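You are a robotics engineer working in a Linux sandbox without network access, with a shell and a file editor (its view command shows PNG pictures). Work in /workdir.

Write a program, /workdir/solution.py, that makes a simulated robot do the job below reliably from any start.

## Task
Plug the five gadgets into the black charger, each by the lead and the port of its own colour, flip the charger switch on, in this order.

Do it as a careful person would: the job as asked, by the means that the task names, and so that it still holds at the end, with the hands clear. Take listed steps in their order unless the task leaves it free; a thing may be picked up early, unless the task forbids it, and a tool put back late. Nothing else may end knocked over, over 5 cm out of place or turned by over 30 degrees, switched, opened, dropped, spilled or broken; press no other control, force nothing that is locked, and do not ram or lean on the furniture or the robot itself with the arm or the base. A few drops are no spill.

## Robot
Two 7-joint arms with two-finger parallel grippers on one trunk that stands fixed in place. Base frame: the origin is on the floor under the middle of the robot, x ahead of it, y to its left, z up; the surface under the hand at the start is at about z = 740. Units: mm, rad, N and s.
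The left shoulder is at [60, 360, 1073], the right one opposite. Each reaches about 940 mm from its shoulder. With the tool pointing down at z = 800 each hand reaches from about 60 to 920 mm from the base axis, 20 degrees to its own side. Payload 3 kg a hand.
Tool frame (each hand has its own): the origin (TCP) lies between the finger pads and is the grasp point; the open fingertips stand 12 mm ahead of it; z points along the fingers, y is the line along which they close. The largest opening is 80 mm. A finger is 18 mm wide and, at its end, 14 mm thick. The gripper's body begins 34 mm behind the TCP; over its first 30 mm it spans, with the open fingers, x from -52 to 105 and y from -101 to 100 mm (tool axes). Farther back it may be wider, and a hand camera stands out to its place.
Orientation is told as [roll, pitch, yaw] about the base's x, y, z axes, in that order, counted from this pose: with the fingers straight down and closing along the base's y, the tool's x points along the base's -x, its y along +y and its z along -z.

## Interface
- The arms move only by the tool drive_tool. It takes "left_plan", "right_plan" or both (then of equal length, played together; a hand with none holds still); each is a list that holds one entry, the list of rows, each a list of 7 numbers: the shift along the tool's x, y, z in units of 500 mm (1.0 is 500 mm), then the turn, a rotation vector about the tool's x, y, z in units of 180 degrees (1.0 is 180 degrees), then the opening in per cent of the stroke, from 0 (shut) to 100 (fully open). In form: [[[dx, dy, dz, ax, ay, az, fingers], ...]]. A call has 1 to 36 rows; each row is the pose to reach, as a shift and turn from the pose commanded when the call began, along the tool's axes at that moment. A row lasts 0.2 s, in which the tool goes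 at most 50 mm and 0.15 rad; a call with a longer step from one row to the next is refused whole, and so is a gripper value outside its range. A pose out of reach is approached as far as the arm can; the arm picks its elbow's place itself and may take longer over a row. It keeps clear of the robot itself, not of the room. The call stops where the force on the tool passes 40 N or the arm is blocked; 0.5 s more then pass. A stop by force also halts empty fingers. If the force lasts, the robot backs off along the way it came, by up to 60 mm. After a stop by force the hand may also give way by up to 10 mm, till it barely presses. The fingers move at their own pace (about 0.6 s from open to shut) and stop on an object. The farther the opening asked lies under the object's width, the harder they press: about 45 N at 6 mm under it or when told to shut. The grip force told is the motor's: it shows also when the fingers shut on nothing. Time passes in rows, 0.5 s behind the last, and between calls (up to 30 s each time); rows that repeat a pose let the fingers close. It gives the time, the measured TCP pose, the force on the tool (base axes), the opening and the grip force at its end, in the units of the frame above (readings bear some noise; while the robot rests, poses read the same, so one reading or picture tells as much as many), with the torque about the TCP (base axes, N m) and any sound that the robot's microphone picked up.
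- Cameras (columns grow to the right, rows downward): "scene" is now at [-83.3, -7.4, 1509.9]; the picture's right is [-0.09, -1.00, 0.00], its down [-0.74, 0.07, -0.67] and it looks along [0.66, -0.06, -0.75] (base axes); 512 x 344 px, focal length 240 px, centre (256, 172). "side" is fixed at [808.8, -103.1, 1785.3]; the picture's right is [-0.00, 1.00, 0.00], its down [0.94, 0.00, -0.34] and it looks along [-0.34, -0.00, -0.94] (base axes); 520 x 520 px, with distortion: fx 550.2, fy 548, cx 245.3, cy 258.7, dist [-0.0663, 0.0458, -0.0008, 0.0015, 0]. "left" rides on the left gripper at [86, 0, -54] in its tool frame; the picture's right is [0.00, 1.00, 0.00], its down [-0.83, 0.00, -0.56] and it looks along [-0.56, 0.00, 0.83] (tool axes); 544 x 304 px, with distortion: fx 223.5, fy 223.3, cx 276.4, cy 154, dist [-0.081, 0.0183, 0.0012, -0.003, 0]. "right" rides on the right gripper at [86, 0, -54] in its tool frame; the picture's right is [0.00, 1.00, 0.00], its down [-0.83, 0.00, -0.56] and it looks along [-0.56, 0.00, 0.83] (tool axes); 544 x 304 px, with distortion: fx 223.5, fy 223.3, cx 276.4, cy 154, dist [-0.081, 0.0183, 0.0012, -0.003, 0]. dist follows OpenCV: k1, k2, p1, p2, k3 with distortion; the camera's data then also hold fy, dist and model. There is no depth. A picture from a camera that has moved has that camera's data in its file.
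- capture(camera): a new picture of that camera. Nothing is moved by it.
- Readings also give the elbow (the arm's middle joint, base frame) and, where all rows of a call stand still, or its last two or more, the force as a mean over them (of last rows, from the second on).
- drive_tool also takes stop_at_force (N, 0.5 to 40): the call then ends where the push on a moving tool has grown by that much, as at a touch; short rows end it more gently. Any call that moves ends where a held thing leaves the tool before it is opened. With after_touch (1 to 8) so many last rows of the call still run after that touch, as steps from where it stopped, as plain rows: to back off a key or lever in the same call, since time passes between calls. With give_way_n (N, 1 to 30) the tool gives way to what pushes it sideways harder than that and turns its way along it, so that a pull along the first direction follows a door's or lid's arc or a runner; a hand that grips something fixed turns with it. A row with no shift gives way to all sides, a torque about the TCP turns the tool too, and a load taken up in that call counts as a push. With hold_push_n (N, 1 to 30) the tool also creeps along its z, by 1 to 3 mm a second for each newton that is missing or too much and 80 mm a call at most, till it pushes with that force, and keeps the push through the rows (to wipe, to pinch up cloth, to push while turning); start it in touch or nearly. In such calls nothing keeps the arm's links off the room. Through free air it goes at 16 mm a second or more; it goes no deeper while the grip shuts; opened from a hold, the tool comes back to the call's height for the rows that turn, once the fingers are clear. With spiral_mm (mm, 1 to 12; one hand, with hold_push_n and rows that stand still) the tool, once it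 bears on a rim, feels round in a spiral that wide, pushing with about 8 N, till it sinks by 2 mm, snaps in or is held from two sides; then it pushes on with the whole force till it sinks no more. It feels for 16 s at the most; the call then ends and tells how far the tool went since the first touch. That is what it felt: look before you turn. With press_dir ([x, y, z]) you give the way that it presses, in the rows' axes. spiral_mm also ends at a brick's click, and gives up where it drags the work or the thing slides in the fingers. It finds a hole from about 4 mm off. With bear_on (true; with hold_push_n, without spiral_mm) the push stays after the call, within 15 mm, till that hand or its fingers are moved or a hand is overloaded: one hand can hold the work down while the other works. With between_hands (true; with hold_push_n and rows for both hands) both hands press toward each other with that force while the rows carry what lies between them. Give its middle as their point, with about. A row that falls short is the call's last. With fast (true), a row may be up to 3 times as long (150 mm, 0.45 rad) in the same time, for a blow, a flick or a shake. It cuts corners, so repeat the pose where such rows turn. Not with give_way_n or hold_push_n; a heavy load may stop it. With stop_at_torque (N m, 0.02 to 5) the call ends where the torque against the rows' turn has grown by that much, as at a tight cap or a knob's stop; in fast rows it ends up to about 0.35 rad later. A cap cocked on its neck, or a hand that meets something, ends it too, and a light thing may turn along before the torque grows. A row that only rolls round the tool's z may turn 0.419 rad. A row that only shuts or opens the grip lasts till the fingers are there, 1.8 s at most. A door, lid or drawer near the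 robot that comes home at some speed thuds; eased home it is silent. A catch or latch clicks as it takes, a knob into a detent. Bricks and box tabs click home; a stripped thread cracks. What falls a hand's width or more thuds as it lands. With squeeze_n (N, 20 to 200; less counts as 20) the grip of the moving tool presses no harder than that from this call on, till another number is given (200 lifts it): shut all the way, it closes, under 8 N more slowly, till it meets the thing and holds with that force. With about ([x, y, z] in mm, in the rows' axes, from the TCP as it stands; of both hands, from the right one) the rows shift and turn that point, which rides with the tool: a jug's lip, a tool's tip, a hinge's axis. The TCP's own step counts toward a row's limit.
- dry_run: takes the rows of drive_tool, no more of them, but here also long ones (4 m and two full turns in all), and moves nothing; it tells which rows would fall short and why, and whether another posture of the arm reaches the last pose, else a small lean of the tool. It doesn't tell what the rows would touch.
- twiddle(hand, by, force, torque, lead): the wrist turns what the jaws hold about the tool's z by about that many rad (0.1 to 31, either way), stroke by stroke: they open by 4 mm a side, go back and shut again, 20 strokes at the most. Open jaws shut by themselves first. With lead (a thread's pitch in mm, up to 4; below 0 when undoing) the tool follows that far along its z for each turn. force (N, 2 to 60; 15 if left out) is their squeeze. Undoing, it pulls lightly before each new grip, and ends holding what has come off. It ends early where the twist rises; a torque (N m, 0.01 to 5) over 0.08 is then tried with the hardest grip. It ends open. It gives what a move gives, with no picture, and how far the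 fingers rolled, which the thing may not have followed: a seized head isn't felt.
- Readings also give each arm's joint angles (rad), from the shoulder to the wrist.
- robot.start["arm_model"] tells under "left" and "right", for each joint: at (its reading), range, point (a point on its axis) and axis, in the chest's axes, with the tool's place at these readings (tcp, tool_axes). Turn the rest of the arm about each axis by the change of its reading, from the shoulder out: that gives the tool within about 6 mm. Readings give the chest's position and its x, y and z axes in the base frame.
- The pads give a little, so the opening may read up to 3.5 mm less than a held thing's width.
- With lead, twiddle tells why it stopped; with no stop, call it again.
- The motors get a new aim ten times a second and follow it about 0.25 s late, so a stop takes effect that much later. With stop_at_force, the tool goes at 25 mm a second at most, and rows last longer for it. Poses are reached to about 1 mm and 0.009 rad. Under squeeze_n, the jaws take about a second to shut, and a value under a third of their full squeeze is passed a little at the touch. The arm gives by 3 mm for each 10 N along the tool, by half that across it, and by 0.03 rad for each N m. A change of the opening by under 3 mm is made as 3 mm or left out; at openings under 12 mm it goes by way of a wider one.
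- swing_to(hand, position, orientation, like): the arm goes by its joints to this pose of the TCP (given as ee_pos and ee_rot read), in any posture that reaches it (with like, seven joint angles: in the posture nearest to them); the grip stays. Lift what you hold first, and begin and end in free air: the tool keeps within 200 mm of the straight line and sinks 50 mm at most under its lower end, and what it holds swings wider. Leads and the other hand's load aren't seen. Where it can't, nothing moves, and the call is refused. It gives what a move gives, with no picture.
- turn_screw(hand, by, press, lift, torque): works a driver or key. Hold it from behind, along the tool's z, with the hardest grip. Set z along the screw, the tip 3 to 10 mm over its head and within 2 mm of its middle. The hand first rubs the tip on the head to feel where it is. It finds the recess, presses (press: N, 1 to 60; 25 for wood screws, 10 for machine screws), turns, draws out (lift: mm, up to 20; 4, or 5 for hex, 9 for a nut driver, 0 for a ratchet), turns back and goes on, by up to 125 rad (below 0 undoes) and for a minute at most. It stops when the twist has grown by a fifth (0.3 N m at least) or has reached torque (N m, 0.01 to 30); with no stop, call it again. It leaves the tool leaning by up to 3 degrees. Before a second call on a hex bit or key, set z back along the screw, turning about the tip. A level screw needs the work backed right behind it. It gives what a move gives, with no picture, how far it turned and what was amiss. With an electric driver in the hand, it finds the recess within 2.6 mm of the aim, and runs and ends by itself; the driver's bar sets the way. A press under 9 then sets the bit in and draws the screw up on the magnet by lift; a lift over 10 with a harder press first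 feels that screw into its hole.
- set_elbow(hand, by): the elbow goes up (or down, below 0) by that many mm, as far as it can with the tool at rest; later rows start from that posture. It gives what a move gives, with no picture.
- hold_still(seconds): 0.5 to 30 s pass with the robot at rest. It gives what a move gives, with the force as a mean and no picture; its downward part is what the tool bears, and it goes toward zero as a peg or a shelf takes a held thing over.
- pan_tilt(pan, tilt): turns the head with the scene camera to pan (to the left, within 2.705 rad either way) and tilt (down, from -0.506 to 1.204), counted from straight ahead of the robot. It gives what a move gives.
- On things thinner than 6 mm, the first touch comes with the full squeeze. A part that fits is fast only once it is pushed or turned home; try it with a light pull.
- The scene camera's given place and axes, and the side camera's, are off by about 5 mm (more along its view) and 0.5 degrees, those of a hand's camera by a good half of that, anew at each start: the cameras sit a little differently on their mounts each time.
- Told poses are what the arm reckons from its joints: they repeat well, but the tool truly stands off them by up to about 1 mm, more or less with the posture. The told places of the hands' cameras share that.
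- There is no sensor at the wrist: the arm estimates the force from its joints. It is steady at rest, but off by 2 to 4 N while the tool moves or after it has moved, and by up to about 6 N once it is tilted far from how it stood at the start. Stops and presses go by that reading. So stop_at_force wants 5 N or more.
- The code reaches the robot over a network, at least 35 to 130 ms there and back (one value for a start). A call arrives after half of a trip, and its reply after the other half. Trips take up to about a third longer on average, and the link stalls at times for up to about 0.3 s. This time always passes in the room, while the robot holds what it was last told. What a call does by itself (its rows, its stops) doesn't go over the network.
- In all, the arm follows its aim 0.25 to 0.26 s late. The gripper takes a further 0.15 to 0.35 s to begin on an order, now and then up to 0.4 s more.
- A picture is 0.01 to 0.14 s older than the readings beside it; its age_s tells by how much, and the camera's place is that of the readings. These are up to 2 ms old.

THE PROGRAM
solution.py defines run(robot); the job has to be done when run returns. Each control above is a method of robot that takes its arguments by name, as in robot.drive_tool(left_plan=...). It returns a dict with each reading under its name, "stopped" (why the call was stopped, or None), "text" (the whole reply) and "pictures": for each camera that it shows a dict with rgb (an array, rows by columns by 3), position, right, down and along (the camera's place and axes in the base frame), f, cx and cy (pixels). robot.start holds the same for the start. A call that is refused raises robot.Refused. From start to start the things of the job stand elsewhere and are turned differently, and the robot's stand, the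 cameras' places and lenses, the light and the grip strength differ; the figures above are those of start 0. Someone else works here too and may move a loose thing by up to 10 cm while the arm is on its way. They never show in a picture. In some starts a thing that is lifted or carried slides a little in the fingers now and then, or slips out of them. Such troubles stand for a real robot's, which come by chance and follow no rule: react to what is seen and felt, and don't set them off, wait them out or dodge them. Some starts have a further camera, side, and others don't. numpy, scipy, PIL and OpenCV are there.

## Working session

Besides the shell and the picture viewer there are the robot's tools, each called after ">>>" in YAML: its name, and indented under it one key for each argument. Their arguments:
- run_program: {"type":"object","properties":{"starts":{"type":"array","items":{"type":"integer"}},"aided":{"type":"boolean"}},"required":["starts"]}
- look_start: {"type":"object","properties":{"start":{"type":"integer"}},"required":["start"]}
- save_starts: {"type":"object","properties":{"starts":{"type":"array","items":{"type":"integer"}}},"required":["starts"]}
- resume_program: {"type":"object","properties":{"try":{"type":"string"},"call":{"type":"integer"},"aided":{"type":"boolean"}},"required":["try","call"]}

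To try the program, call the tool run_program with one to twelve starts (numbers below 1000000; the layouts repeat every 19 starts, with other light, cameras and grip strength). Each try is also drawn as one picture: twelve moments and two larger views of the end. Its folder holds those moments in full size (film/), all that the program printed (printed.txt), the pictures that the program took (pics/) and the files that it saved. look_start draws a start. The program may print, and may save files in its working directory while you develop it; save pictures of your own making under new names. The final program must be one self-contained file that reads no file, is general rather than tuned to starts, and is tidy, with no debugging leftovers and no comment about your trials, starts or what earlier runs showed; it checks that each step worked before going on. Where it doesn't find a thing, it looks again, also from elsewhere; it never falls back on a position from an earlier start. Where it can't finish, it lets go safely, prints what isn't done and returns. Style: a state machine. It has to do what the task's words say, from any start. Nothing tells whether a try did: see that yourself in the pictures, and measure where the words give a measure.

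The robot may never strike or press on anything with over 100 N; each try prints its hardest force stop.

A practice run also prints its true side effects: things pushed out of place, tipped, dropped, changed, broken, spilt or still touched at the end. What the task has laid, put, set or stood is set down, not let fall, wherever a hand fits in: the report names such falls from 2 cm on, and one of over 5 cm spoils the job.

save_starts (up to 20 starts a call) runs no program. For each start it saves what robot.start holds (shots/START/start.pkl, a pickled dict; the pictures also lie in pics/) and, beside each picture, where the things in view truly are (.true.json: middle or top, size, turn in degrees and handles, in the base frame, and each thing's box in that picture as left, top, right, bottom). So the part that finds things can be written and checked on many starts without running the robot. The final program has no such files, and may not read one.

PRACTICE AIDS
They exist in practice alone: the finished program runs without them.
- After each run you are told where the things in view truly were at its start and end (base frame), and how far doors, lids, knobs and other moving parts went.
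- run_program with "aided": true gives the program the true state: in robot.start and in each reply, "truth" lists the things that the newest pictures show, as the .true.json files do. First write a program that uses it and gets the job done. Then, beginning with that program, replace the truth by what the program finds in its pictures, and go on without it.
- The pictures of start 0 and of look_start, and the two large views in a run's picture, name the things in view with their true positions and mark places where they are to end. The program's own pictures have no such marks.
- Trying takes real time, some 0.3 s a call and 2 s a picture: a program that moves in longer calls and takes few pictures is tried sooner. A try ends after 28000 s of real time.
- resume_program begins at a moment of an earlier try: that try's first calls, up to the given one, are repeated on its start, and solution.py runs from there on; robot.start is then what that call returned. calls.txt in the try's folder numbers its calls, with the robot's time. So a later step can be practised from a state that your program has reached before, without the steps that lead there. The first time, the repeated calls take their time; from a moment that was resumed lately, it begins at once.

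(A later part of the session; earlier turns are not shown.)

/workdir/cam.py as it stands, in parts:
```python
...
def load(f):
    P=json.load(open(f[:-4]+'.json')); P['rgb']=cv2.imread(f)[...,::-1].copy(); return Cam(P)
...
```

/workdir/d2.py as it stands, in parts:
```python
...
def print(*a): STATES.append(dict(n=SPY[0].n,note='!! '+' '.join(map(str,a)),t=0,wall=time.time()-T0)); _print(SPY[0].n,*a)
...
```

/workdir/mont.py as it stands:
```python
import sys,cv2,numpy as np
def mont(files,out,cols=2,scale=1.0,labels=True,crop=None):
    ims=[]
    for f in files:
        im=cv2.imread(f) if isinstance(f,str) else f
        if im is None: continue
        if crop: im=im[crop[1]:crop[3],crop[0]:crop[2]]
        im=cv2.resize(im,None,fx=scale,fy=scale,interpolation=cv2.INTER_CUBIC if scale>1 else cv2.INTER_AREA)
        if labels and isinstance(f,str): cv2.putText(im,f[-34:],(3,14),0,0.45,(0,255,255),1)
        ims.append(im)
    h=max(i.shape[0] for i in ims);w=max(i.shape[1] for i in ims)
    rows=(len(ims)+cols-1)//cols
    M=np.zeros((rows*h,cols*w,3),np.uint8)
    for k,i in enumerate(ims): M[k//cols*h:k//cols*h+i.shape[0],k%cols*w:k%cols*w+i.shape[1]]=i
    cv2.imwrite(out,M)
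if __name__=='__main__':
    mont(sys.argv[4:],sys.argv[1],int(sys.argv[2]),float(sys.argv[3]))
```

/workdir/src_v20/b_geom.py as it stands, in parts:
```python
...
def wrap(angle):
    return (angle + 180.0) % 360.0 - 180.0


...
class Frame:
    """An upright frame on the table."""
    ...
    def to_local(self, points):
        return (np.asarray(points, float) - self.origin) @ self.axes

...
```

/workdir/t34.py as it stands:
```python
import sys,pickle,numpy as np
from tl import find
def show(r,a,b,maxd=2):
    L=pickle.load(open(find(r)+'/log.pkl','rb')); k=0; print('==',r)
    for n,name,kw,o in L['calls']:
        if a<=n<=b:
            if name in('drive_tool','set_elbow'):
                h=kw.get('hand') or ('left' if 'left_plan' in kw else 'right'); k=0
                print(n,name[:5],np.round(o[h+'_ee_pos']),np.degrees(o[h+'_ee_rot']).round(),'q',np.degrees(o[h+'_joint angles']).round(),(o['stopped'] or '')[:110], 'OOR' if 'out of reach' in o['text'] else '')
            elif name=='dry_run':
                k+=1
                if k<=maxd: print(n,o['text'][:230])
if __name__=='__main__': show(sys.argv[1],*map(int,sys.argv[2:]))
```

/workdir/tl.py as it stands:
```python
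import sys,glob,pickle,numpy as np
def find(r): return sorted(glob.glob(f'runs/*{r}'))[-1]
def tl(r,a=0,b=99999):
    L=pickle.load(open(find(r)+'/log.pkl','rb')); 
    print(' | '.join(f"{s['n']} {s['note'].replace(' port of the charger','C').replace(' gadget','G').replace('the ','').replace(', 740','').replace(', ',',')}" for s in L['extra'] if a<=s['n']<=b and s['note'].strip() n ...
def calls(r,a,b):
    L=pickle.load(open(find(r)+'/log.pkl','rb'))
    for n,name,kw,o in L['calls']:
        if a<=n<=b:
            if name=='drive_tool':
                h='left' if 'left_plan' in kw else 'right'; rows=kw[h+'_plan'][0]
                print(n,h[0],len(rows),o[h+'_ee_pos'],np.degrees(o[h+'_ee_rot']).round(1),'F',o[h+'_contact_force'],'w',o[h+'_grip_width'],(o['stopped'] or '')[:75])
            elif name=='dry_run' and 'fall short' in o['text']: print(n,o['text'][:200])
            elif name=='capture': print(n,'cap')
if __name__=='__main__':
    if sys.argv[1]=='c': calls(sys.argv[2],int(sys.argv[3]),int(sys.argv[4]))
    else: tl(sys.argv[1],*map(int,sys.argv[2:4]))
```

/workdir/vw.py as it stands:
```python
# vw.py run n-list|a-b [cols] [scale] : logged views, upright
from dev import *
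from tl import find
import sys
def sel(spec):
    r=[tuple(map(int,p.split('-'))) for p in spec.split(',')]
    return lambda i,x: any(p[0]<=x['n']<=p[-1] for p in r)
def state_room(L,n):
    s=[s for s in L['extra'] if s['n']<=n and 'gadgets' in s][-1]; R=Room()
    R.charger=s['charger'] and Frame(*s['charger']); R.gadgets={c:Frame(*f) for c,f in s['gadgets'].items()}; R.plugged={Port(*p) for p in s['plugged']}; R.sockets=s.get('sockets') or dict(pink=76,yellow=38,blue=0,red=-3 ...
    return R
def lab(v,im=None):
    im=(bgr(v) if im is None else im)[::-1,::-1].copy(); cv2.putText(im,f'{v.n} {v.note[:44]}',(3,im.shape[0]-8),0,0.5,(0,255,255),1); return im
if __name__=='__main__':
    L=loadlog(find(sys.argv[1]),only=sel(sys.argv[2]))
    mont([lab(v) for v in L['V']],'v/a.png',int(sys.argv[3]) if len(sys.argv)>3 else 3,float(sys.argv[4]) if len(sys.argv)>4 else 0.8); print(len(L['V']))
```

```bash
cd /workdir; cat dev.py; cat t30.py; python - <<'P'
from dev import *
import glob
for r in sorted(glob.glob('runs/0[12]*_start*')):
    try: L=pickle.load(open(r+'/log.pkl','rb'))
    except Exception as e: continue
    if not r.startswith(('runs/017','runs/018','runs/019','runs/020')): continue
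    S=[s for s in L['extra'] if s['note'].startswith('identify')]
    if not S: continue
    s=S[0]; C=Frame(*s['charger'])
    print(r[5:],int(r.split('start')[1])%19,np.round(s['charger'][:2]),{c[0]:int(C.to_local(Frame(*f).origin)[1]) for c,f in s['gadgets'].items()})
P
```

```text
import pickle,glob,numpy as np,cv2,json,time
from scipy.spatial.transform import Rotation as Rot
import core; from core import *
from mont import mont
def startcam(S,P,h):
    r,p,y=np.degrees(S[h+'_ee_rot']); return Camera(P,Pose.at(S[h+'_ee_pos'],y,-p,r))
def pngviews(run,s,h):
    S=pickle.load(open(f'shots/{s}/start.pkl','rb')); c=startcam(S,S['pictures'][h],h); out=[]
    for f in sorted(glob.glob(f'{run}/pics/*_{h}.png')):
        J=json.load(open(f[:-4]+'.json')); J['rgb']=cv2.imread(f)[...,::-1].copy(); out.append(View(c,J,80))
    return out
def bgr(v): return (v.rgb*v.camera.cast).clip(0,255).astype(np.uint8)[...,::-1].copy()
def truth(s):
    T={}
    for f in glob.glob(f'shots/{s%19}/pics/*.true.json'):
        for t in json.load(open(f))['things']: T[t['name'],tuple(t['centre'])]=t
    return list(T.values())
def loadlog(run,calib=False,only=None):
    L=pickle.load(open((run if run.startswith('runs') else glob.glob(f'runs/{run}')[0])+'/log.pkl','rb'))
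    cams={h:startcam(L['start'],L['pics'][h],h) for h in HANDS}; V=[]
    for r in L['views']:
        cams[r['hand']].mount=r['mount']
    for i,r in enumerate(L['views']):
        if only and not only(i,r): continue
        P=dict(r['pic'],rgb=cv2.imdecode(np.frombuffer(r['png'],np.uint8),1))
        v=View(cams[r['hand']],P,r['opening']); v.hand=r['hand']; v.n=r['n']; v.i=i; v.note=r['note']; V.append(v)
    if calib:
        L['ok']=[bool(calibrate([v for v in V if v.hand==h][:4])) for h in HANDS]
    L['V']=V; return L
np.set_printoptions(precision=2,suppress=True,linewidth=170)
from top import *
class A(Arm):
    def __init__(s,side): s.side=side; s.shoulder=SHOULDER*[1,side,1]; s.hand='LR'[side<0]
def rep(r,R,V,cs=LEADS):
    R.chart_leads(V,True); P=Planner(R,[A(1),A(-1)]); o=[]
    for c in cs:
        pl=[p.origin for p in R.loose_plugs(V,c)]; arm=P.arms[GADGETS[c].side>0]
        if not pl: o.append(c[0]+' noplug'); continue
        pts,runs=P.runs(c,pl); half=LEADS[c].half+13; b=pts[np.abs(runs-min(runs.max(),half))<50]
        w=next(P.lane_hoists(arm,c,pl),None)
        o.append(f"{c[0]}{len(pl)} b{R.chart.buried(c):.0f} max{runs.max()-half:+.0f} s{np.linalg.eigvalsh(np.cov(b[:,:2].T))[0]**.5:.0f} "+('NONE' if w is None else f"off{w[2][2].z-752-35-half-15:.0f}")+(' L' if R.in_lane(c) else ''))
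    print(r,' | '.join(o))
if len(sys.argv)==1:
    for r,(R,V) in pickle.load(open('v/ov.pkl','rb')).items(): rep(r[-3:],R,V)
else:
    for r in sys.argv[1:]:
        L=loadlog(find(r),only=lambda i,x:x['note'].startswith('sort')); S=L['extra']; st=[s['n'] for s in S if s['note'].startswith('sort')]; G={}
        for v in L['V']: G.setdefault(max(n for n in st if n<v.n),[]).append(v)
        for n,vs in G.items(): rep(f'{r[-1]}/{n}',state_room(L,n),vs,('yellow','red','green') if max(v.origin[1] for v in vs)>150 else ('pink','blue'))
017_start4 4 [613.  -0.] {'r': -387, 'p': 183, 'y': -171, 'g': -273, 'b': 288}
017_start6 6 [764.  51.] {'r': -406, 'p': 179, 'y': -175, 'g': -305, 'b': 291}
017_start7 7 [764. -51.] {'r': -363, 'p': 173, 'y': -178, 'g': -269, 'b': 281}
017_start9 9 [712. -99.] {'r': -404, 'p': 165, 'y': -172, 'g': -284, 'b': 277}
018_start4 4 [613.  -0.] {'r': -387, 'p': 182, 'y': -171, 'g': -273, 'b': 287}
018_start6 6 [764.  51.] {'r': -406, 'p': 179, 'y': -175, 'g': -305, 'b': 291}
018_start7 7 [764. -51.] {'r': -365, 'p': 173, 'y': -179, 'g': -269, 'b': 280}
018_start9 9 [712. -99.] {'r': -404, 'p': 165, 'y': -172, 'g': -284, 'b': 278}
019_start4 4 [613.  -0.] {'r': -387, 'p': 182, 'y': -172, 'g': -273, 'b': 287}
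019_start6 6 [764.  51.] {'r': -406, 'p': 180, 'y': -175, 'g': -306, 'b': 291}
019_start7 7 [764. -51.] {'r': -356, 'p': 173, 'y': -179, 'g': -269, 'b': 281}
019_start9 9 [711. -99.] {'r': -405, 'p': 166, 'y': -172, 'g': -284, 'b': 277}
020_start228 0 [662. -50.] {'r': -412, 'p': 186, 'y': -173, 'g': -276, 'b': 308}
020_start229 1 [663.  49.] {'r': -416, 'p': 180, 'y': -178, 'g': -268, 'b': 297}
020_start230 2 [ 715. -101.] {'r': -416, 'p': 180, 'y': -190, 'g': -288, 'b': 300}
020_start231 3 [663.  -1.] {'r': -400, 'p': 176, 'y': -184, 'g': -284, 'b': 281}
020_start233 5 [662.   1.] {'r': -404, 'p': 200, 'y': -185, 'g': -282, 'b': 309}
020_start236 8 [764.  49.] {'r': -420, 'p': 187, 'y': -174, 'g': -278, 'b': 319}
020_start238 10 [764. 101.] {'r': -408, 'p': 193, 'y': -183, 'g': -288, 'b': 310}
020_start239 11 [715. -50.] {'r': -420, 'p': 172, 'y': -183, 'g': -292, 'b': 277}
020_start240 12 [663. 100.] {'r': -393, 'p': 166, 'y': -170, 'g': -277, 'b': 306}
020_start241 13 [762. -51.] {'r': -390, 'p': 165, 'y': -184, 'g': -292, 'b': 322}
```

```bash
cd /workdir; python - <<'P'
from dev import *
S=pickle.load(open('shots/0/start.pkl','rb'))
print([np.degrees(j['range']).round().tolist() for j in S['arm_model']['left']['joints']] if 'joints' in S['arm_model']['left'] else S['arm_model']['left'])
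for r in sorted(glob.glob('runs/0[12]*_start*')):
    if not r.startswith(('runs/017','runs/018','runs/019','runs/020')): continue
    L=pickle.load(open(r+'/log.pkl','rb')); prev={}; out=[]; mx=0
    for n,name,kw,o in L['calls']:
        if name in('drive_tool','set_elbow','swing_to'):
            h=kw.get('hand') or ('left' if 'left_plan' in kw else 'right'); q=np.degrees(o[h+'_joint angles'])
            bad=abs(q[4])>100
            cur=(np.round(o[h+'_ee_pos']).astype(int).tolist(),np.degrees(o[h+'_ee_rot']).round().astype(int).tolist(),q[4:].round().astype(int).tolist())
            if bad and not prev.get(h,(0,0))[0]: out.append((n,h[0],prev[h][1],cur))
            prev[h]=(bad,cur)
    for o in out: print(r[5:],*o)
P
python t34.py 020_start240 555 900 | grep -v fall | cut -c1-200 | head -30
```

```text
{'at': [0.32969, -0.21153, 0.10908, 2.20906, 0.02496, 1.14354, 0.42534], 'range': [[-2.86234, 2.86234], [-1.72788, 1.72788], [-2.86234, 2.86234], [0.10472, 3.03687], [-2.86234, 2.86234], [-0.57596, 3.12414], [-3.64774, 2.07694]], 'point': [[60.0, 360.0, 0.0], [60.0, 360.0, 0.0], [-2.8, 381.5, 309.0], [70.2, 347.0, 326.2], [418.7, 186.7, 241.9], [418.7, 186.7, 241.9], [498.8, 150.3, 134.8]], 'axis': [[0.0, 0.0, -1.0], [0.3237, 0.9461, 0.0], [0.1987, -0.068, -0.9777], [0.4225, 0.9061, 0.0228], [-0.8286, 0.3759, 0.4149], [0.4132, 0.9107, 0.0001], [0.0004, -0.0003, 1.0]], 'slides': [False, False, False, False, False, False, False], 'tcp': [498.7, 150.4, 34.8], 'tool_axes': [[-1.0, 0.0006, 0.0004], [0.0006, 1.0, 0.0003], [-0.0004, 0.0003, -1.0]]}
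017_start4 36 r ([526, -378, 890], [0, 0, -4], [53, 48, -35]) ([564, -381, 819], [0, -40, -3], [142, 29, -103])
017_start4 52 l ([512, 194, 890], [0, 0, -3], [-51, 47, 52]) ([548, 191, 818], [0, -40, -3], [-133, 38, 118])
017_start4 65 l ([506, 278, 890], [0, 0, 4], [-67, 61, 59]) ([545, 281, 818], [0, -40, 4], [-137, 48, 105])
017_start4 97 r ([514, -265, 890], [0, 0, -3], [-52, 47, 51]) ([552, -268, 818], [0, -40, -3], [-135, 38, 116])
017_start4 109 r ([536, -171, 889], [0, 0, -1], [-62, 58, 63]) ([575, -173, 818], [0, -40, 1], [-129, 45, 112])
017_start4 298 l ([485, 310, 805], [0, -15, -8], [-93, 16, 69]) ([485, 310, 768], [0, -15, -8], [-104, 19, 77])
017_start4 324 l ([392, 314, 830], [0, 0, 40], [-91, 75, 101]) ([391, 313, 760], [0, 0, 40], [-103, 70, 104])
017_start4 426 r ([332, -96, 795], [8, 11, -67], [94, 21, 36]) ([331, -95, 764], [8, 11, -67], [104, 26, 30])
017_start4 503 r ([312, -159, 805], [0, -15, 86], [-92, 12, 9]) ([312, -160, 769], [0, -15, 86], [-107, 17, 19])
017_start4 509 r ([312, -163, 810], [0, -15, 86], [-90, 9, 8]) ([313, -163, 755], [0, -15, 86], [-112, 19, 21])
017_start4 972 r ([312, -175, 797], [0, -15, 86], [-98, 17, 9]) ([312, -174, 798], [0, -15, 86], [-101, -6, 22])
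017_start6 64 r ([651, -236, 890], [0, 0, -6], [49, 55, -13]) ([688, -242, 819], [0, -40, -6], [121, 9, -71])
017_start6 76 r ([686, -356, 889], [0, 0, 0], [49, 58, -29]) ([725, -355, 818], [0, -40, 0], [122, 17, -92])
017_start6 104 l ([633, 221, 890], [0, 0, 4], [-49, 54, 48]) ([670, 222, 817], [0, -40, 4], [-122, 29, 112])
017_start6 117 l ([659, 345, 890], [0, 0, -1], [-48, 54, 30]) ([698, 344, 817], [0, -40, 0], [-127, 19, 98])
017_start6 257 l ([469, 166, 854], [-17, 9, 85], [78, 6, 48]) ([469, 166, 768], [-17, 9, 85], [112, 18, 23])
017_start7 38 l ([625, 122, 891], [0, 0, 0], [-49, 56, 53]) ([661, 119, 818], [0, -40, 1], [-115, 32, 113])
017_start7 51 l ([663, 217, 890], [0, 0, 5], [-45, 55, 46]) ([701, 219, 818], [0, -40, 6], [-116, 26, 110])
017_start7 82 r ([675, -361, 890], [0, 0, 14], [48, 56, -44]) ([712, -348, 818], [0, -40, 13], [120, 24, -106])
017_start7 95 r ([688, -229, 890], [0, 0, 0], [56, 63, -20]) ([725, -229, 819], [0, -40, -1], [116, 17, -64])
017_start7 125 r ([680, -415, 890], [0, 0, 1], [47, 56, -34]) ([719, -416, 818], [0, -40, 1], [122, 19, -100])
017_start7 337 r ([468, -132, 882], [17, 11, -83], [54, 6, 70]) ([468, -132, 795], [17, 11, -83], [103, 16, 31])
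017_start9 38 l ([582, 169, 890], [0, 0, 4], [-50, 52, 57]) ([623, 173, 818], [0, -40, 3], [-123, 36, 116])
017_start9 52 l ([614, 176, 890], [0, 0, 1], [-55, 58, 54]) ([652, 177, 818], [0, -40, 1], [-122, 35, 109])
017_start9 69 r ([593, -400, 890], [0, 0, 5], [49, 50, -43]) ([632, -398, 817], [0, -40, 7], [132, 29, -113])
017_start9 80 r ([602, -272, 890], [0, 0, 1], [43, 47, -20]) ([640, -272, 818], [0, -40, -1], [137, 14, -96])
017_start9 93 r ([620, -390, 890], [0, 0, 2], [40, 47, -32]) ([658, -390, 817], [0, -40, 3], [134, 19, -117])
017_start9 107 r ([631, -502, 890], [0, 0, 0], [56, 59, -49]) ([668, -507, 818], [0, -40, 1], [124, 34, -106])
017_start9 139 l ([629, 67, 891], [0, 0, 0], [-51, 59, 57]) ([668, 66, 818], [0, -40, 0], [-111, 35, 109])
017_start9 179 l ([424, 28, 855], [-13, 15, 73], [72, 16, 58]) ([424, 28, 768], [-13, 15, 73], [101, 25, 38])
017_start9 325 l ([580, 64, 947], [27, 5, -130], [-97, 57, -48]) ([580, 64, 859], [27, 5, -130], [-108, 52, -44])
017_start9 511 r ([421, -187, 883], [14, 8, -82], [0, 3, 107]) ([421, -186, 796], [14, 8, -82], [104, 17, 26])
018_start4 36 r ([526, -378, 890], [0, 0, -4], [50, 46, -33]) ([564, -380, 818], [0, -40, -4], [144, 27, -105])
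018_start4 52 l ([511, 193, 890], [0, 0, -3], [-51, 47, 53]) ([549, 191, 817], [0, -40, -3], [-133, 38, 119])
018_start4 65 l ([506, 277, 890], [0, 0, 4], [-67, 61, 59]) ([545, 281, 818], [0, -40, 3], [-137, 47, 105])
018_start4 97 r ([515, -264, 890], [0, 0, -3], [-51, 46, 51]) ([552, -268, 817], [0, -40, -3], [-136, 37, 118])
018_start4 110 r ([535, -171, 890], [0, 0, 0], [-61, 58, 62]) ([574, -174, 818], [0, -40, 1], [-129, 44, 112])
018_start6 64 r ([651, -236, 891], [0, 0, -6], [49, 55, -13]) ([688, -242, 819], [0, -40, -6], [121, 9, -70])
018_start6 76 r ([685, -357, 890], [0, 0, 0], [50, 57, -30]) ([725, -356, 818], [0, -40, 1], [123, 18, -93])
018_start6 104 l ([634, 220, 890], [0, 0, 4], [-49, 54, 48]) ([671, 223, 817], [0, -40, 4], [-122, 29, 112])
018_start6 116 l ([660, 344, 890], [0, 0, -1], [-48, 54, 31]) ([698, 343, 818], [0, -40, -1], [-127, 19, 98])
018_start7 38 l ([625, 121, 890], [0, 0, 0], [-48, 55, 53]) ([661, 118, 818], [0, -40, 2], [-114, 32, 114])
018_start7 50 l ([663, 217, 890], [0, 0, 5], [-47, 55, 47]) ([701, 219, 818], [0, -40, 6], [-116, 26, 110])
018_start7 82 r ([674, -360, 890], [0, 0, 14], [-48, 55, 16]) ([712, -348, 818], [0, -40, 14], [-122, 8, 78])
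018_start7 94 r ([687, -230, 890], [0, 0, 0], [-50, 59, 41]) ([726, -230, 818], [0, -40, -1], [-117, 23, 101])
018_start7 123 r ([682, -417, 890], [0, 0, 0], [-48, 57, 23]) ([720, -418, 818], [0, -40, 0], [-123, 14, 87])
018_start9 38 l ([582, 168, 890], [0, 0, 4], [-50, 52, 57]) ([622, 173, 817], [0, -40, 3], [-123, 36, 117])
018_start9 51 l ([593, 61, 890], [0, 0, -2], [-55, 60, 61]) ([633, 59, 818], [0, -40, -1], [-115, 39, 112])
018_start9 66 r ([592, -399, 890], [0, 0, 5], [50, 50, -43]) ([631, -399, 818], [0, -40, 7], [131, 29, -113])
018_start9 77 r ([602, -273, 890], [0, 0, 1], [43, 47, -21]) ([640, -272, 818], [0, -40, 0], [138, 15, -97])
018_start9 90 r ([620, -391, 889], [0, 0, 2], [39, 46, -31]) ([660, -388, 818], [0, -40, 2], [134, 17, -118])
018_start9 104 r ([631, -502, 890], [0, 0, 0], [52, 56, -47]) ([668, -507, 818], [0, -40, 3], [123, 32, -109])
018_start9 120 l ([595, 58, 890], [0, 0, 0], [-55, 60, 62]) ([633, 58, 818], [0, -40, 0], [-114, 41, 113])
018_start9 146 l ([628, 64, 890], [0, 0, 1], [-51, 60, 58]) ([667, 66, 819], [0, -40, 1], [-110, 35, 110])
019_start4 36 r ([525, -378, 890], [0, 0, -4], [54, 48, -36]) ([563, -380, 818], [0, -40, -4], [143, 29, -103])
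019_start4 52 l ([511, 195, 890], [0, 0, -3], [-51, 47, 52]) ([549, 191, 818], [0, -40, -3], [-133, 38, 118])
019_start4 65 l ([506, 278, 890], [0, 0, 4], [-67, 61, 59]) ([546, 281, 818], [0, -40, 4], [-137, 48, 105])
019_start4 97 r ([515, -265, 890], [0, 0, -3], [-52, 47, 51]) ([552, -268, 818], [0, -40, -3], [-136, 38, 117])
019_start4 108 r ([528, -271, 890], [0, 0, -1], [-64, 58, 54]) ([566, -272, 818], [0, -40, -1], [-137, 44, 104])
019_start4 120 r ([536, -172, 890], [0, 0, 0], [-61, 57, 62]) ([575, -174, 818], [0, -40, 1], [-129, 44, 113])
019_start4 149 l ([314, 0, 769], [0, -15, -71], [-100, 23, 52]) ([314, 0, 754], [0, -15, -71], [-103, 23, 54])
019_start4 246 l ([350, 18, 769], [0, -15, -59], [-99, 17, 63]) ([351, 19, 754], [0, -15, -59], [-103, 18, 65])
019_start4 344 l ([341, 482, 938], [0, 0, 0], [-72, 86, 27]) ([341, 560, 768], [0, 0, 0], [-103, 74, 20])
019_start4 400 r ([318, -295, 766], [0, 0, -42], [97, 32, -8]) ([318, -295, 752], [0, 0, -42], [102, 34, -11])
019_start4 434 l ([553, 181, 870], [0, -24, 1], [-94, 38, 88]) ([572, 183, 806], [0, -24, 0], [-104, 39, 91])
019_start4 442 l ([562, 161, 836], [0, -24, 0], [-99, 40, 91]) ([584, 182, 777], [0, -24, 0], [-107, 38, 93])
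019_start4 471 l ([505, -12, 806], [0, -24, -50], [-99, 30, 52]) ([504, -13, 769], [0, -24, -50], [-104, 29, 55])
019_start4 482 l ([563, 75, 805], [0, -24, 0], [-99, 43, 98]) ([575, 75, 778], [0, -24, 0], [-102, 43, 98])
019_start4 641 l ([470, -7, 821], [0, 5, -55], [52, 51, -46]) ([440, 34, 806], [0, -24, -56], [106, 22, -99])
019_start4 692 l ([479, -89, 792], [0, -15, -55], [-91, 48, 41]) ([513, -136, 775], [0, -15, -55], [-109, 71, 34])
019_start4 747 r ([558, -172, 870], [0, -28, 0], [88, 14, -39]) ([578, -172, 806], [0, -28, 0], [103, 16, -49])
019_start4 882 r ([547, -388, 870], [0, -24, -1], [-90, 16, 65]) ([569, -388, 806], [0, -24, 0], [-106, 21, 73])
019_start4 985 r ([313, 267, 801], [0, -28, 107], [-61, 21, -10]) ([522, -206, 863], [0, -28, 14], [-110, 3, 102])
019_start6 64 r ([651, -236, 890], [0, 0, -6], [49, 55, -12]) ([689, -241, 818], [0, -40, -6], [121, 7, -71])
019_start6 75 r ([664, -246, 890], [0, 0, -3], [45, 54, -15]) ([703, -248, 818], [0, -40, -3], [122, 7, -79])
019_start6 87 r ([686, -357, 890], [0, 0, 0], [45, 55, -28]) ([725, -357, 818], [0, -40, 1], [123, 13, -98])
019_start6 100 r ([694, -124, 890], [0, 0, 0], [61, 70, -11]) ([732, -126, 817], [0, -40, 1], [104, 20, -38])
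019_start6 116 l ([634, 220, 890], [0, 0, 4], [-48, 54, 48]) ([670, 222, 818], [0, -40, 4], [-122, 29, 112])
019_start6 129 l ([660, 345, 890], [0, 0, -1], [-48, 54, 30]) ([697, 344, 818], [0, -40, -1], [-127, 18, 99])
019_start7 38 l ([624, 120, 891], [0, 0, 0], [-49, 56, 53]) ([661, 118, 818], [0, -40, 2], [-114, 32, 113])
019_start7 50 l ([663, 216, 890], [0, 0, 5], [-46, 55, 47]) ([701, 219, 818], [0, -40, 6], [-115, 26, 110])
019_start7 81 r ([675, -360, 891], [0, 0, 14], [-47, 55, 16]) ([712, -348, 818], [0, -40, 13], [-123, 9, 80])
019_start7 93 r ([687, -231, 890], [0, 0, 0], [-50, 59, 41]) ([725, -231, 818], [0, -40, -1], [-117, 24, 100])
019_start7 152 r ([682, -409, 891], [0, 0, 0], [-51, 58, 27]) ([720, -408, 818], [0, -40, 0], [-122, 16, 86])
019_start9 38 l ([582, 170, 889], [0, 0, 4], [-50, 52, 57]) ([622, 173, 817], [0, -40, 3], [-122, 34, 117])
019_start9 58 r ([592, -400, 890], [0, 0, 6], [49, 50, -43]) ([630, -398, 818], [0, -40, 7], [131, 29, -112])
019_start9 69 r ([601, -273, 890], [0, 0, 1], [43, 47, -20]) ([639, -272, 818], [0, -40, -1], [137, 14, -96])
019_start9 82 r ([622, -391, 890], [0, 0, 2], [40, 47, -32]) ([661, -390, 818], [0, -40, 4], [133, 18, -117])
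019_start9 96 r ([631, -507, 890], [0, 0, 3], [58, 60, -53]) ([669, -505, 818], [0, -40, 0], [125, 35, -103])
019_start9 128 l ([628, 66, 890], [0, 0, 1], [-51, 60, 58]) ([667, 67, 817], [0, -40, 0], [-111, 35, 110])
019_start9 222 l ([606, -70, 1030], [0, 27, 0], [-37, 111, 53]) ([607, -69, 1030], [0, 27, 0], [-116, 135, 58])
019_start9 256 l ([525, 438, 942], [0, -28, 0], [40, 0, -44]) ([524, 516, 770], [0, -28, 0], [124, 16, -129])
019_start9 669 r ([678, -273, 805], [0, -28, 0], [98, 24, -56]) ([685, -273, 778], [0, -28, 0], [102, 23, -58])
019_start9 682 r ([700, -273, 777], [0, -28, 0], [100, 24, -55]) ([686, -273, 780], [0, -28, 0], [101, 23, -57])
019_start9 888 r ([653, -385, 869], [0, -28, 0], [-93, 26, 61]) ([674, -385, 805], [0, -28, 0], [-103, 26, 67])
020_start228 36 r ([554, -370, 889], [0, 0, 16], [51, 47, -52]) ([588, -357, 818], [0, -40, 14], [134, 33, -120])
020_start228 51 r ([567, -444, 890], [0, 0, -7], [57, 54, -40]) ([603, -451, 818], [0, -40, -6], [136, 32, -101])
020_start228 67 r ([591, -224, 890], [0, 0, 0], [-51, 52, 48]) ([628, -224, 818], [0, -40, 0], [-129, 32, 112])
020_start228 84 l ([549, 242, 890], [0, 0, 6], [-51, 49, 55]) ([588, 248, 818], [0, -40, 5], [-130, 37, 118])
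020_start228 99 l ([577, 120, 890], [0, 0, 8], [-53, 55, 67]) ([617, 128, 818], [0, -40, 5], [-118, 39, 119])
020_start228 116 l ([564, 252, 890], [0, 0, 2], [-51, 50, 49]) ([602, 254, 818], [0, -40, 2], [-132, 35, 114])
020_start228 296 r ([552, -41, 806], [0, -24, 30], [-93, 19, 71]) ([552, -41, 769], [0, -24, 30], [-100, 20, 77])
020_start228 382 r ([548, -98, 820], [0, 5, 56], [50, 50, -59]) ([517, -149, 806], [0, -28, 56], [105, 30, -118])
020_start228 605 r ([607, -223, 870], [0, -28, 0], [90, 19, -47]) ([627, -223, 806], [0, -28, 0], [102, 20, -54])
020_start228 891 r ([598, -462, 870], [0, -24, 0], [93, 34, -76]) ([618, -462, 806], [0, -24, 0], [102, 34, -81])
020_start228 1084 r ([603, -327, 870], [0, -28, 0], [-100, 27, 74]) ([622, -327, 806], [0, -28, 0], [-111, 30, 79])
020_start228 1158 l ([482, 196, 890], [0, 0, 6], [54, 47, -10]) ([519, 201, 818], [0, -40, 5], [135, 19, -60])
020_start228 1173 l ([504, 201, 890], [0, 0, 4], [-52, 47, 60]) ([542, 202, 818], [0, -40, 4], [-130, 47, 118])
020_start228 1188 l ([542, 237, 889], [0, 0, -12], [-50, 48, 37]) ([580, 228, 818], [0, -40, -10], [-137, 35, 99])
020_start229 36 r ([556, -345, 890], [0, 0, -9], [50, 48, -25]) ([593, -349, 818], [0, -40, -9], [140, 22, -89])
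020_start229 52 r ([582, -240, 890], [0, 0, 7], [-50, 50, 39]) ([621, -236, 819], [0, -40, 8], [-134, 26, 107])
020_start229 68 l ([546, 303, 890], [0, 0, 16], [-50, 47, 57]) ([582, 313, 818], [0, -40, 15], [-131, 50, 112])
020_start229 85 l ([574, 225, 890], [0, 0, 2], [-51, 51, 51]) ([613, 227, 818], [0, -40, 1], [-129, 33, 115])
020_start229 118 r ([587, -128, 890], [0, 0, 0], [50, 53, -8]) ([626, -128, 818], [0, -40, -1], [120, 8, -59])
020_start229 483 l ([593, 346, 870], [0, -24, 0], [-92, 27, 66]) ([613, 347, 806], [0, -24, 0], [-103, 28, 72])
020_start229 731 l ([591, 194, 849], [0, -10, 0], [64, 37, -24]) ([592, 193, 806], [0, -28, -45], [102, 31, -108])
020_start229 770 r ([600, -365, 870], [0, -24, -1], [90, 27, -62]) ([620, -367, 806], [0, -24, 0], [101, 28, -70])
020_start229 872 r ([441, 319, 801], [0, -28, 93], [98, 55, -80]) ([591, -174, 864], [0, -28, 9], [102, 37, -51])
020_start230 36 r ([612, -511, 891], [0, 0, -4], [48, 53, -43]) ([649, -513, 818], [0, -40, -3], [126, 27, -111])
020_start230 52 l ([601, 147, 891], [0, 0, 17], [-50, 54, 71]) ([637, 161, 818], [0, -40, 17], [-116, 55, 117])
020_start230 69 l ([626, 84, 890], [0, 0, -1], [-51, 59, 55]) ([662, 84, 818], [0, -40, -2], [-114, 33, 109])
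020_start230 85 r ([571, -214, 890], [0, 0, -25], [-49, 49, 74]) ([605, -230, 818], [0, -40, -25], [-122, 67, 118])
020_start230 101 r ([611, -362, 889], [0, 0, -11], [-51, 52, 45]) ([649, -368, 818], [0, -40, -10], [-130, 29, 109])
020_start230 113 r ([633, -283, 890], [0, 0, -3], [-48, 52, 42]) ([672, -285, 818], [0, -40, -4], [-126, 26, 110])
020_start230 164 l ([663, 158, 770], [0, -28, -30], [-100, 20, 53]) ([664, 158, 755], [0, -28, -30], [-102, 19, 55])
020_start230 170 l ([528, 438, 935], [0, -28, 0], [-89, 29, 49]) ([527, 513, 770], [0, -28, 0], [-121, 27, 57])
020_start230 551 r ([659, -291, 870], [0, -28, 0], [-93, 29, 72]) ([680, -292, 806], [0, -28, 0], [-102, 29, 76])
020_start230 707 l ([417, 218, 821], [0, 5, -66], [58, 36, -82]) ([396, 264, 806], [0, -24, -66], [102, 31, -139])
020_start230 764 r ([656, -390, 870], [0, -28, 0], [-93, 25, 60]) ([676, -390, 806], [0, -28, 0], [-102, 26, 65])
020_start231 36 r ([556, -420, 890], [0, 0, 6], [50, 47, -47]) ([595, -416, 818], [0, -40, 6], [134, 31, -118])
020_start231 48 r ([576, -315, 890], [0, 0, 11], [39, 43, -33]) ([615, -308, 818], [0, -40, 11], [138, 21, -121])
020_start231 65 l ([531, 162, 889], [0, 0, 5], [-49, 48, 61]) ([570, 167, 818], [0, -40, 3], [-127, 49, 115])
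020_start231 80 l ([529, 271, 890], [0, 0, 3], [-52, 48, 50]) ([567, 272, 818], [0, -40, 4], [-135, 37, 117])
020_start231 95 l ([557, 276, 890], [0, 0, 2], [-52, 50, 47]) ([594, 278, 818], [0, -40, 1], [-135, 40, 104])
020_start231 110 l ([568, 280, 890], [0, 0, 1], [-50, 48, 43]) ([606, 281, 818], [0, -40, 1], [-134, 32, 112])
020_start231 127 l ([580, 173, 890], [0, 0, 1], [-50, 52, 53]) ([617, 175, 818], [0, -40, 0], [-125, 34, 116])
020_start231 174 r ([586, -181, 890], [0, 0, -2], [-48, 51, 52]) ([624, -181, 818], [0, -40, -3], [-123, 32, 119])
020_start231 434 l ([592, 282, 870], [0, -24, 0], [-92, 32, 73]) ([609, 281, 806], [0, -24, 0], [-103, 33, 79])
020_start231 490 r ([482, 28, 806], [1, -24, 47], [-94, 19, 61]) ([482, 28, 769], [0, -24, 47], [-102, 19, 68])
020_start231 725 r ([600, -400, 870], [0, -24, -2], [-88, 24, 59]) ([621, -403, 806], [0, -24, 0], [-100, 25, 65])
020_start231 813 r ([605, -285, 870], [0, -28, 0], [94, 20, -59]) ([626, -285, 806], [0, -28, 0], [106, 23, -65])
020_start233 36 r ([572, -410, 891], [0, 0, 2], [50, 49, -42]) ([610, -410, 818], [0, -40, 3], [135, 29, -114])
020_start233 66 l ([566, 290, 890], [0, 0, 8], [-51, 49, 50]) ([603, 296, 817], [0, -40, 7], [-132, 35, 115])
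020_start233 130 r ([575, -277, 890], [0, 0, -1], [-49, 49, 43]) ([614, -279, 818], [0, -40, -2], [-133, 31, 112])
020_start233 147 r ([585, -186, 890], [0, 0, 0], [-50, 52, 51]) ([623, -185, 818], [0, -40, 0], [-126, 33, 115])
020_start233 279 r ([682, -263, 990], [0, 25, 30], [-55, 109, 8]) ([618, -302, 805], [-1, -28, 30], [-108, 39, 31])
020_start233 447 l ([592, 311, 870], [0, -24, 0], [-91, 28, 71]) ([611, 310, 806], [0, -24, 0], [-103, 30, 77])
020_start233 722 r ([620, -206, 835], [0, -28, 0], [95, 18, -48]) ([637, -186, 777], [0, -28, 0], [101, 17, -50])
020_start233 735 r ([648, -185, 777], [0, -28, 0], [99, 18, -47]) ([637, -185, 780], [0, -28, 0], [100, 18, -48])
020_start233 748 r ([651, -185, 778], [0, -28, 0], [98, 18, -47]) ([639, -184, 776], [0, -28, 0], [102, 17, -50])
020_start233 878 r ([601, -402, 871], [0, -24, -1], [-89, 25, 59]) ([620, -405, 806], [0, -24, 0], [-100, 26, 64])
020_start233 1374 r ([499, -38, 805], [0, -24, 51], [-94, 12, 53]) ([500, -38, 769], [0, -24, 51], [-103, 13, 60])
020_start236 36 r ([642, -220, 890], [0, 0, -4], [-48, 54, 48]) ([679, -224, 818], [0, -40, -2], [-122, 28, 109])
020_start236 48 r ([681, -114, 890], [0, 0, -5], [-47, 60, 53]) ([719, -115, 818], [0, -40, -6], [-105, 31, 107])
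020_start236 60 r ([678, -352, 890], [0, 0, -8], [-42, 52, 34]) ([719, -356, 819], [0, -40, -8], [-121, 17, 108])
020_start236 76 l ([642, 311, 890], [0, 0, 17], [50, 54, -10]) ([676, 322, 818], [0, -40, 20], [117, 8, -56])
020_start236 703 l ([592, 116, 806], [0, -24, -26], [-94, 21, 66]) ([592, 116, 770], [0, -24, -26], [-101, 21, 70])
020_start238 38 l ([641, 270, 890], [0, 0, 8], [49, 54, -14]) ([682, 275, 818], [0, -40, 9], [122, 10, -69])
020_start238 50 l ([648, 376, 890], [0, 0, 13], [54, 57, -23]) ([687, 384, 818], [0, -40, 12], [126, 17, -79])
020_start238 67 l ([684, 288, 890], [0, 0, 3], [50, 58, -21]) ([725, 290, 818], [0, -40, 3], [119, 12, -76])
020_start238 84 r ([659, -166, 890], [0, 0, -8], [-49, 58, 55]) ([698, -174, 818], [0, -40, -6], [-113, 31, 110])
020_start238 97 r ([738, -61, 778], [0, -40, -12], [-96, 37, 109]) ([766, -84, 778], [0, -40, 0], [-100, 25, 97])
020_start238 107 r ([678, -316, 891], [0, 0, 3], [-41, 52, 27]) ([716, -313, 818], [0, -40, 3], [-126, 11, 104])
020_start238 119 r ([692, -186, 890], [0, 0, 0], [-42, 57, 40]) ([730, -186, 818], [0, -40, 0], [-110, 18, 105])
020_start238 898 l ([654, 358, 820], [0, 5, -30], [54, 56, -61]) ([574, 347, 805], [0, -28, 0], [117, 22, -85])
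020_start239 36 r ([575, -444, 891], [0, 0, -9], [50, 49, -34]) ([612, -448, 818], [0, -40, -9], [137, 25, -104])
020_start239 53 r ([622, -204, 890], [0, 0, -10], [-49, 54, 58]) ([660, -211, 818], [0, -40, -11], [-117, 34, 118])
020_start239 65 r ([636, -330, 890], [0, 0, -5], [-44, 50, 37]) ([674, -333, 818], [0, -40, -5], [-128, 21, 110])
020_start239 81 l ([575, 104, 890], [0, 0, 6], [-50, 53, 65]) ([610, 109, 818], [0, -40, 6], [-117, 45, 117])
020_start239 93 l ([609, 258, 890], [0, 0, -11], [-57, 57, 36]) ([646, 253, 818], [0, -40, -11], [-132, 27, 92])
020_start239 567 r ([661, -234, 870], [0, -28, 0], [-95, 34, 77]) ([681, -234, 806], [0, -28, 0], [-102, 34, 80])
020_start239 787 r ([656, -343, 869], [0, -28, 1], [92, 24, -63]) ([676, -343, 806], [0, -28, 0], [101, 24, -67])
020_start240 36 r ([544, -311, 890], [0, 0, 6], [52, 48, -36]) ([584, -310, 818], [0, -40, 8], [140, 29, -107])
020_start240 53 r ([566, -185, 890], [0, 0, 3], [-50, 50, 49]) ([607, -185, 818], [0, -40, 3], [-129, 32, 115])
020_start240 69 r ([590, -75, 890], [0, 0, 1], [-50, 56, 59]) ([630, -74, 819], [0, -40, 2], [-115, 34, 114])
020_start240 86 l ([549, 295, 890], [0, 0, -10], [-51, 48, 32]) ([586, 288, 818], [0, -40, -10], [-140, 26, 100])
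020_start240 103 l ([566, 411, 890], [0, 0, -2], [-50, 48, 27]) ([602, 410, 818], [0, -40, -2], [-140, 23, 94])
020_start240 153 l ([694, 376, 990], [0, 25, -30], [-53, 106, -4]) ([624, 416, 805], [0, -28, -15], [-105, 33, 38])
020_start240 350 l ([600, 266, 870], [0, -24, 1], [-92, 33, 75]) ([620, 266, 805], [0, -24, 0], [-102, 34, 80])
020_start240 441 l ([588, 407, 870], [0, -24, 0], [-88, 23, 56]) ([609, 406, 806], [0, -24, 0], [-101, 25, 65])
020_start240 537 l ([552, 512, 800], [0, -24, -117], [10, 50, -147]) ([566, 138, 870], [0, -24, 0], [136, -27, -110])
020_start240 3368 l ([585, 488, 820], [0, 5, 14], [50, 49, -33]) ([529, 473, 806], [0, -28, 19], [124, 15, -92])
020_start240 3492 r ([622, -293, 806], [0, -24, 0], [98, 25, -59]) ([631, -293, 777], [0, -24, 0], [102, 25, -62])
020_start240 3502 r ([643, -293, 779], [0, -23, 0], [99, 26, -59]) ([643, -293, 778], [0, -24, 0], [100, 26, -59])
020_start240 3529 l ([371, 426, 800], [0, -24, -88], [-1, 19, -117]) ([592, 24, 870], [0, -24, 0], [-107, 75, 87])
020_start241 38 l ([647, 150, 891], [0, 0, -14], [-49, 56, 36]) ([682, 144, 818], [0, -40, -15], [-123, 19, 98])
020_start241 49 l ([638, 226, 890], [0, 0, 15], [-44, 51, 56]) ([672, 239, 817], [0, -40, 13], [-115, 31, 118])
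020_start241 63 l ([652, 140, 890], [0, 0, -10], [-42, 54, 36]) ([690, 132, 818], [0, -40, -10], [-117, 17, 108])
020_start241 78 r ([641, -208, 890], [0, 0, -10], [-50, 55, 56]) ([679, -214, 818], [1, -40, -10], [-117, 34, 114])
020_start241 89 r ([626, -324, 890], [0, 0, -7], [-47, 50, 41]) ([666, -329, 818], [0, -40, -6], [-129, 24, 110])
020_start241 100 r ([656, -215, 889], [0, 0, -8], [-47, 55, 50]) ([695, -221, 818], [0, -40, -7], [-117, 28, 111])
020_start241 111 r ([648, -334, 890], [0, 0, -2], [-42, 50, 32]) ([687, -336, 818], [0, -40, -3], [-128, 18, 109])
020_start241 123 r ([660, -453, 891], [0, 0, 4], [-45, 53, 16]) ([700, -450, 818], [0, -40, 4], [-126, 8, 84])
020_start241 135 r ([676, -225, 890], [0, 0, -4], [-43, 55, 43]) ([716, -228, 818], [0, -40, -4], [-115, 22, 109])
020_start241 152 l ([650, 134, 891], [0, 0, -7], [-58, 63, 47]) ([688, 129, 819], [0, -40, -8], [-120, 32, 96])
020_start241 178 l ([680, 112, 890], [0, 0, 1], [-55, 64, 52]) ([718, 113, 818], [0, -40, 1], [-112, 35, 100])
== 020_start240
555 drive [640. 138. 776.] [ -0. -24.   0.] q [  21.   50.   12.   89.  133.  -27. -113.]  
556 drive [621. 138. 818.] [ -0. -24.   0.] q [  22.   43.   11.   95.  137.  -28. -115.]  
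605 set_e [622. 137. 818.] [ -0. -24.   0.] q [  22.   43.   11.   95.  137.  -28. -115.]  OOR
654 set_e [622. 137. 818.] [ -0. -24.   0.] q [  22.   43.   11.   95.  137.  -28. -115.]  OOR
739 set_e [622. 137. 818.] [ -0. -24.   0.] q [  22.   43.   11.   95.  137.  -28. -115.]  OOR
788 set_e [622. 137. 818.] [ -0. -24.   0.] q [  22.   43.   11.   95.  137.  -28. -115.]  OOR
837 drive [604. 138. 858.] [ -0. -24.   0.] q [  21.   37.   13.  100.  138.  -30. -116.]  
886 set_e [604. 137. 858.] [ -0. -24.   0.] q [  20.   37.   13.  100.  138.  -30. -116.]  OOR
```

```bash
cd /workdir; python tl.py c 020_start233 954 967 | cut -c1-170; python tl.py c 020_start233 1012 1026 | cut -c1-170; python tl.py 020_start238 700 1300 1200; python top.py 020_start233 815-1080 3
python - <<'P'
from dev import *
rows=[]
for r in sorted(glob.glob('runs/020_start*')):
    L=pickle.load(open(r+'/log.pkl','rb'))
    for n,name,kw,o in L['calls']:
        if name=='drive_tool':
            h='left' if 'left_plan' in kw else 'right'; s=1 if h=='left' else -1; q=np.degrees(o[h+'_joint angles']); p=o[h+'_ee_pos']; ro,pi,ya=np.degrees(o[h+'_ee_rot'])
            az=np.degrees(np.arctan2(p[1]-360*s,p[0]-60))
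            rows.append((s,wrap(q[6]-s*(ya-az)),wrap(q[6]-s*ya),abs(pi),q[6]))
R=np.array(rows)
for s in (1,-1):
    for lo,hi in ((0,3),(10,20),(20,30)):
        m=(R[:,0]==s)&(R[:,3]>=lo)&(R[:,3]<hi); print(s,lo,m.sum(),np.percentile(R[m,1],[2,10,50,90,98]),np.percentile(R[m,2],[2,10,50,90,98]),R[m,4].min(),R[m,4].max())
P
```

```text
954 cap
956 r 9 [440.0, 3.8, 819.6] [  0.    5.  -15.2] F [0.8, -1.7, 2.3] w 24.0 
957 cap
960 r 5 [395.1, 15.1, 802.8] [ -0.1  -0.1 -15. ] F [-1.1, -0.9, 0.7] w 24.0 
961 r 3 [395.4, 15.9, 767.0] [ -0.1   0.  -15. ] F [-0.9, -1.2, 1.2] w 24.0 
962 r 14 [395.3, 15.5, 752.2] [  0.   0. -15.] F [-1.1, -4.2, 7.8] w 23.5 
963 r 1 [395.2, 15.4, 752.3] [ -0.1   0.  -15. ] F [0.4, -2.0, 0.2] w 24.0 
964 r 6 [395.3, 15.4, 752.3] [ -0.1   0.  -15. ] F [0.8, -1.7, -0.2] w 1.5 
965 r 22 [389.3, 14.1, 801.7] [  0.1  -0.1 -15.7] F [9.4, -4.6, -1.3] w 1.5 stopped in row 5 (right hand): the force on the tool changed by as much as 
966 r 13 [388.1, 14.9, 753.1] [  0.1  -0.1 -15.7] F [7.0, -3.7, 0.7] w 1.5 
967 r 6 [390.0, 14.7, 754.0] [  0.   -0.1 -15.5] F [-1.3, -2.0, -0.2] w 24.5 
1012 cap
1014 l 9 [431.9, 5.7, 820.2] [0.1 4.7 0. ] F [0.1, -3.0, 1.0] w 24.0 
1015 cap
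1018 l 22 [406.8, 8.3, 807.0] [-1.000e-01 -1.180e+01 -1.515e+02] F [-1.6, -1.7, 1.4] w 24.0 
1019 l 6 [401.2, 8.0, 804.0] [  0.  -15.1 179.9] F [-0.5, -2.4, 0.4] w 24.0 
1020 l 3 [401.3, 8.8, 768.6] [  0.  -15.1 179.9] F [-1.6, -1.7, 2.5] w 24.0 
1021 l 14 [401.7, 8.5, 753.8] [  0. -15. 180.] F [-2.4, -0.8, 7.2] w 24.0 
1022 l 1 [401.6, 8.4, 753.8] [  0.  -15.1 180. ] F [-1.3, -2.5, 2.3] w 24.0 
1023 l 6 [401.8, 8.4, 753.8] [  0.  -15.1 180. ] F [-0.7, -2.8, 2.2] w 2.2 
1024 l 22 [398.3, 6.8, 800.8] [   0.4  -14.4 -179.9] F [9.9, -5.2, 0.3] w 2.2 stopped in row 4 (left hand): the force on the tool changed by as much as w
1025 l 12 [396.6, 6.4, 754.7] [  0.5 -14.4 180. ] F [7.9, -4.8, 1.6] w 2.2 
1026 l 6 [398.5, 5.1, 756.1] [  0.5 -14.4 179.9] F [-0.5, -2.4, 1.0] w 24.2 
702 pick blueC [619,138,-90] left | 713 insert blueC [24,0,0,-5,1] | 743 pick yellowC [711,493,-78] left | 754 insert yellowC [24,0,0,-5,1] | 781 pick yellowG [605,323,-83] left | 792 insert yellowG [28,0,0,-8,1] | 823 pick redC [580,397,-90] left | 834 lay redC [580,396,-90] [15,0,0,-10,4] | 840 pick redC [669,41,-55] left | 851 insert redC [24,0,0,-5,1] | 882 pick redG [645,319,-85] left | 891 !! The fingers didn't get red plug alone. | 891 tow redG [644,319,-86] | 917 pick redG [677,-228,-76] left | 917 !! There is no room for hand. | 917 recover  | 918 survey  | 954 pick redG [677,-226,-75] right | 965 lay redG [677,-227,-75] [15,10,0,-10,1] | 971 pick redG [625,-259,-55] right | 982 insert redG [24,0,0,-5,1] | 1013 pick greenC [510,409,-104] left | 1024 insert greenC [24,0,0,-5,1] | 1063 !! No green plug shows. | 1063 tow greenG None | 1074 !! The right hand was stopped on its way. | 1074 recover  | 1077 survey  | 1121 !! AG isn't where it was. | 1121 recover  | 1122 survey  | 1167 !! No green plug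 shows. | 1167 tow greenG None | 1179 !! The left hand was stopped on its way. | 1179 recover  | 1182 survey  | 1225 !! No green plug shows. | 1225 tow greenG None | 1237 !! The left wall 3576
5
1 0 1270 [-31.56 -12.21   0.26  21.6   35.53] [-44.73 -27.16   5.01  42.69  72.49] -193.31596007713978 91.78783877995788
1 10 1104 [-48.93 -27.84   1.1   27.42  39.15] [-43.95 -11.32  26.76  60.43  82.71] -178.30446584471218 118.6022635920804
1 20 1906 [-97.23 -27.92  -1.2   40.14  70.16] [-110.27  -18.91   24.01   65.43   83.54] -169.88198625628908 119.69088340282897
-1 0 916 [-29.71  -4.72   0.51  23.32  32.29] [-35.09 -14.84  17.53  44.29  58.02] -92.30350079557562 119.9200665208813
-1 10 399 [-46.41 -14.76  -0.97  17.81  35.08] [-24.29  -1.15  17.3   56.65  73.74] -169.19443690213208 119.51899606428972
-1 20 1240 [-70.13 -63.56  10.39  63.11  73.93] [-69.28 -47.27  31.6   75.19  90.63] -124.21724998436248 119.17522138721124
```

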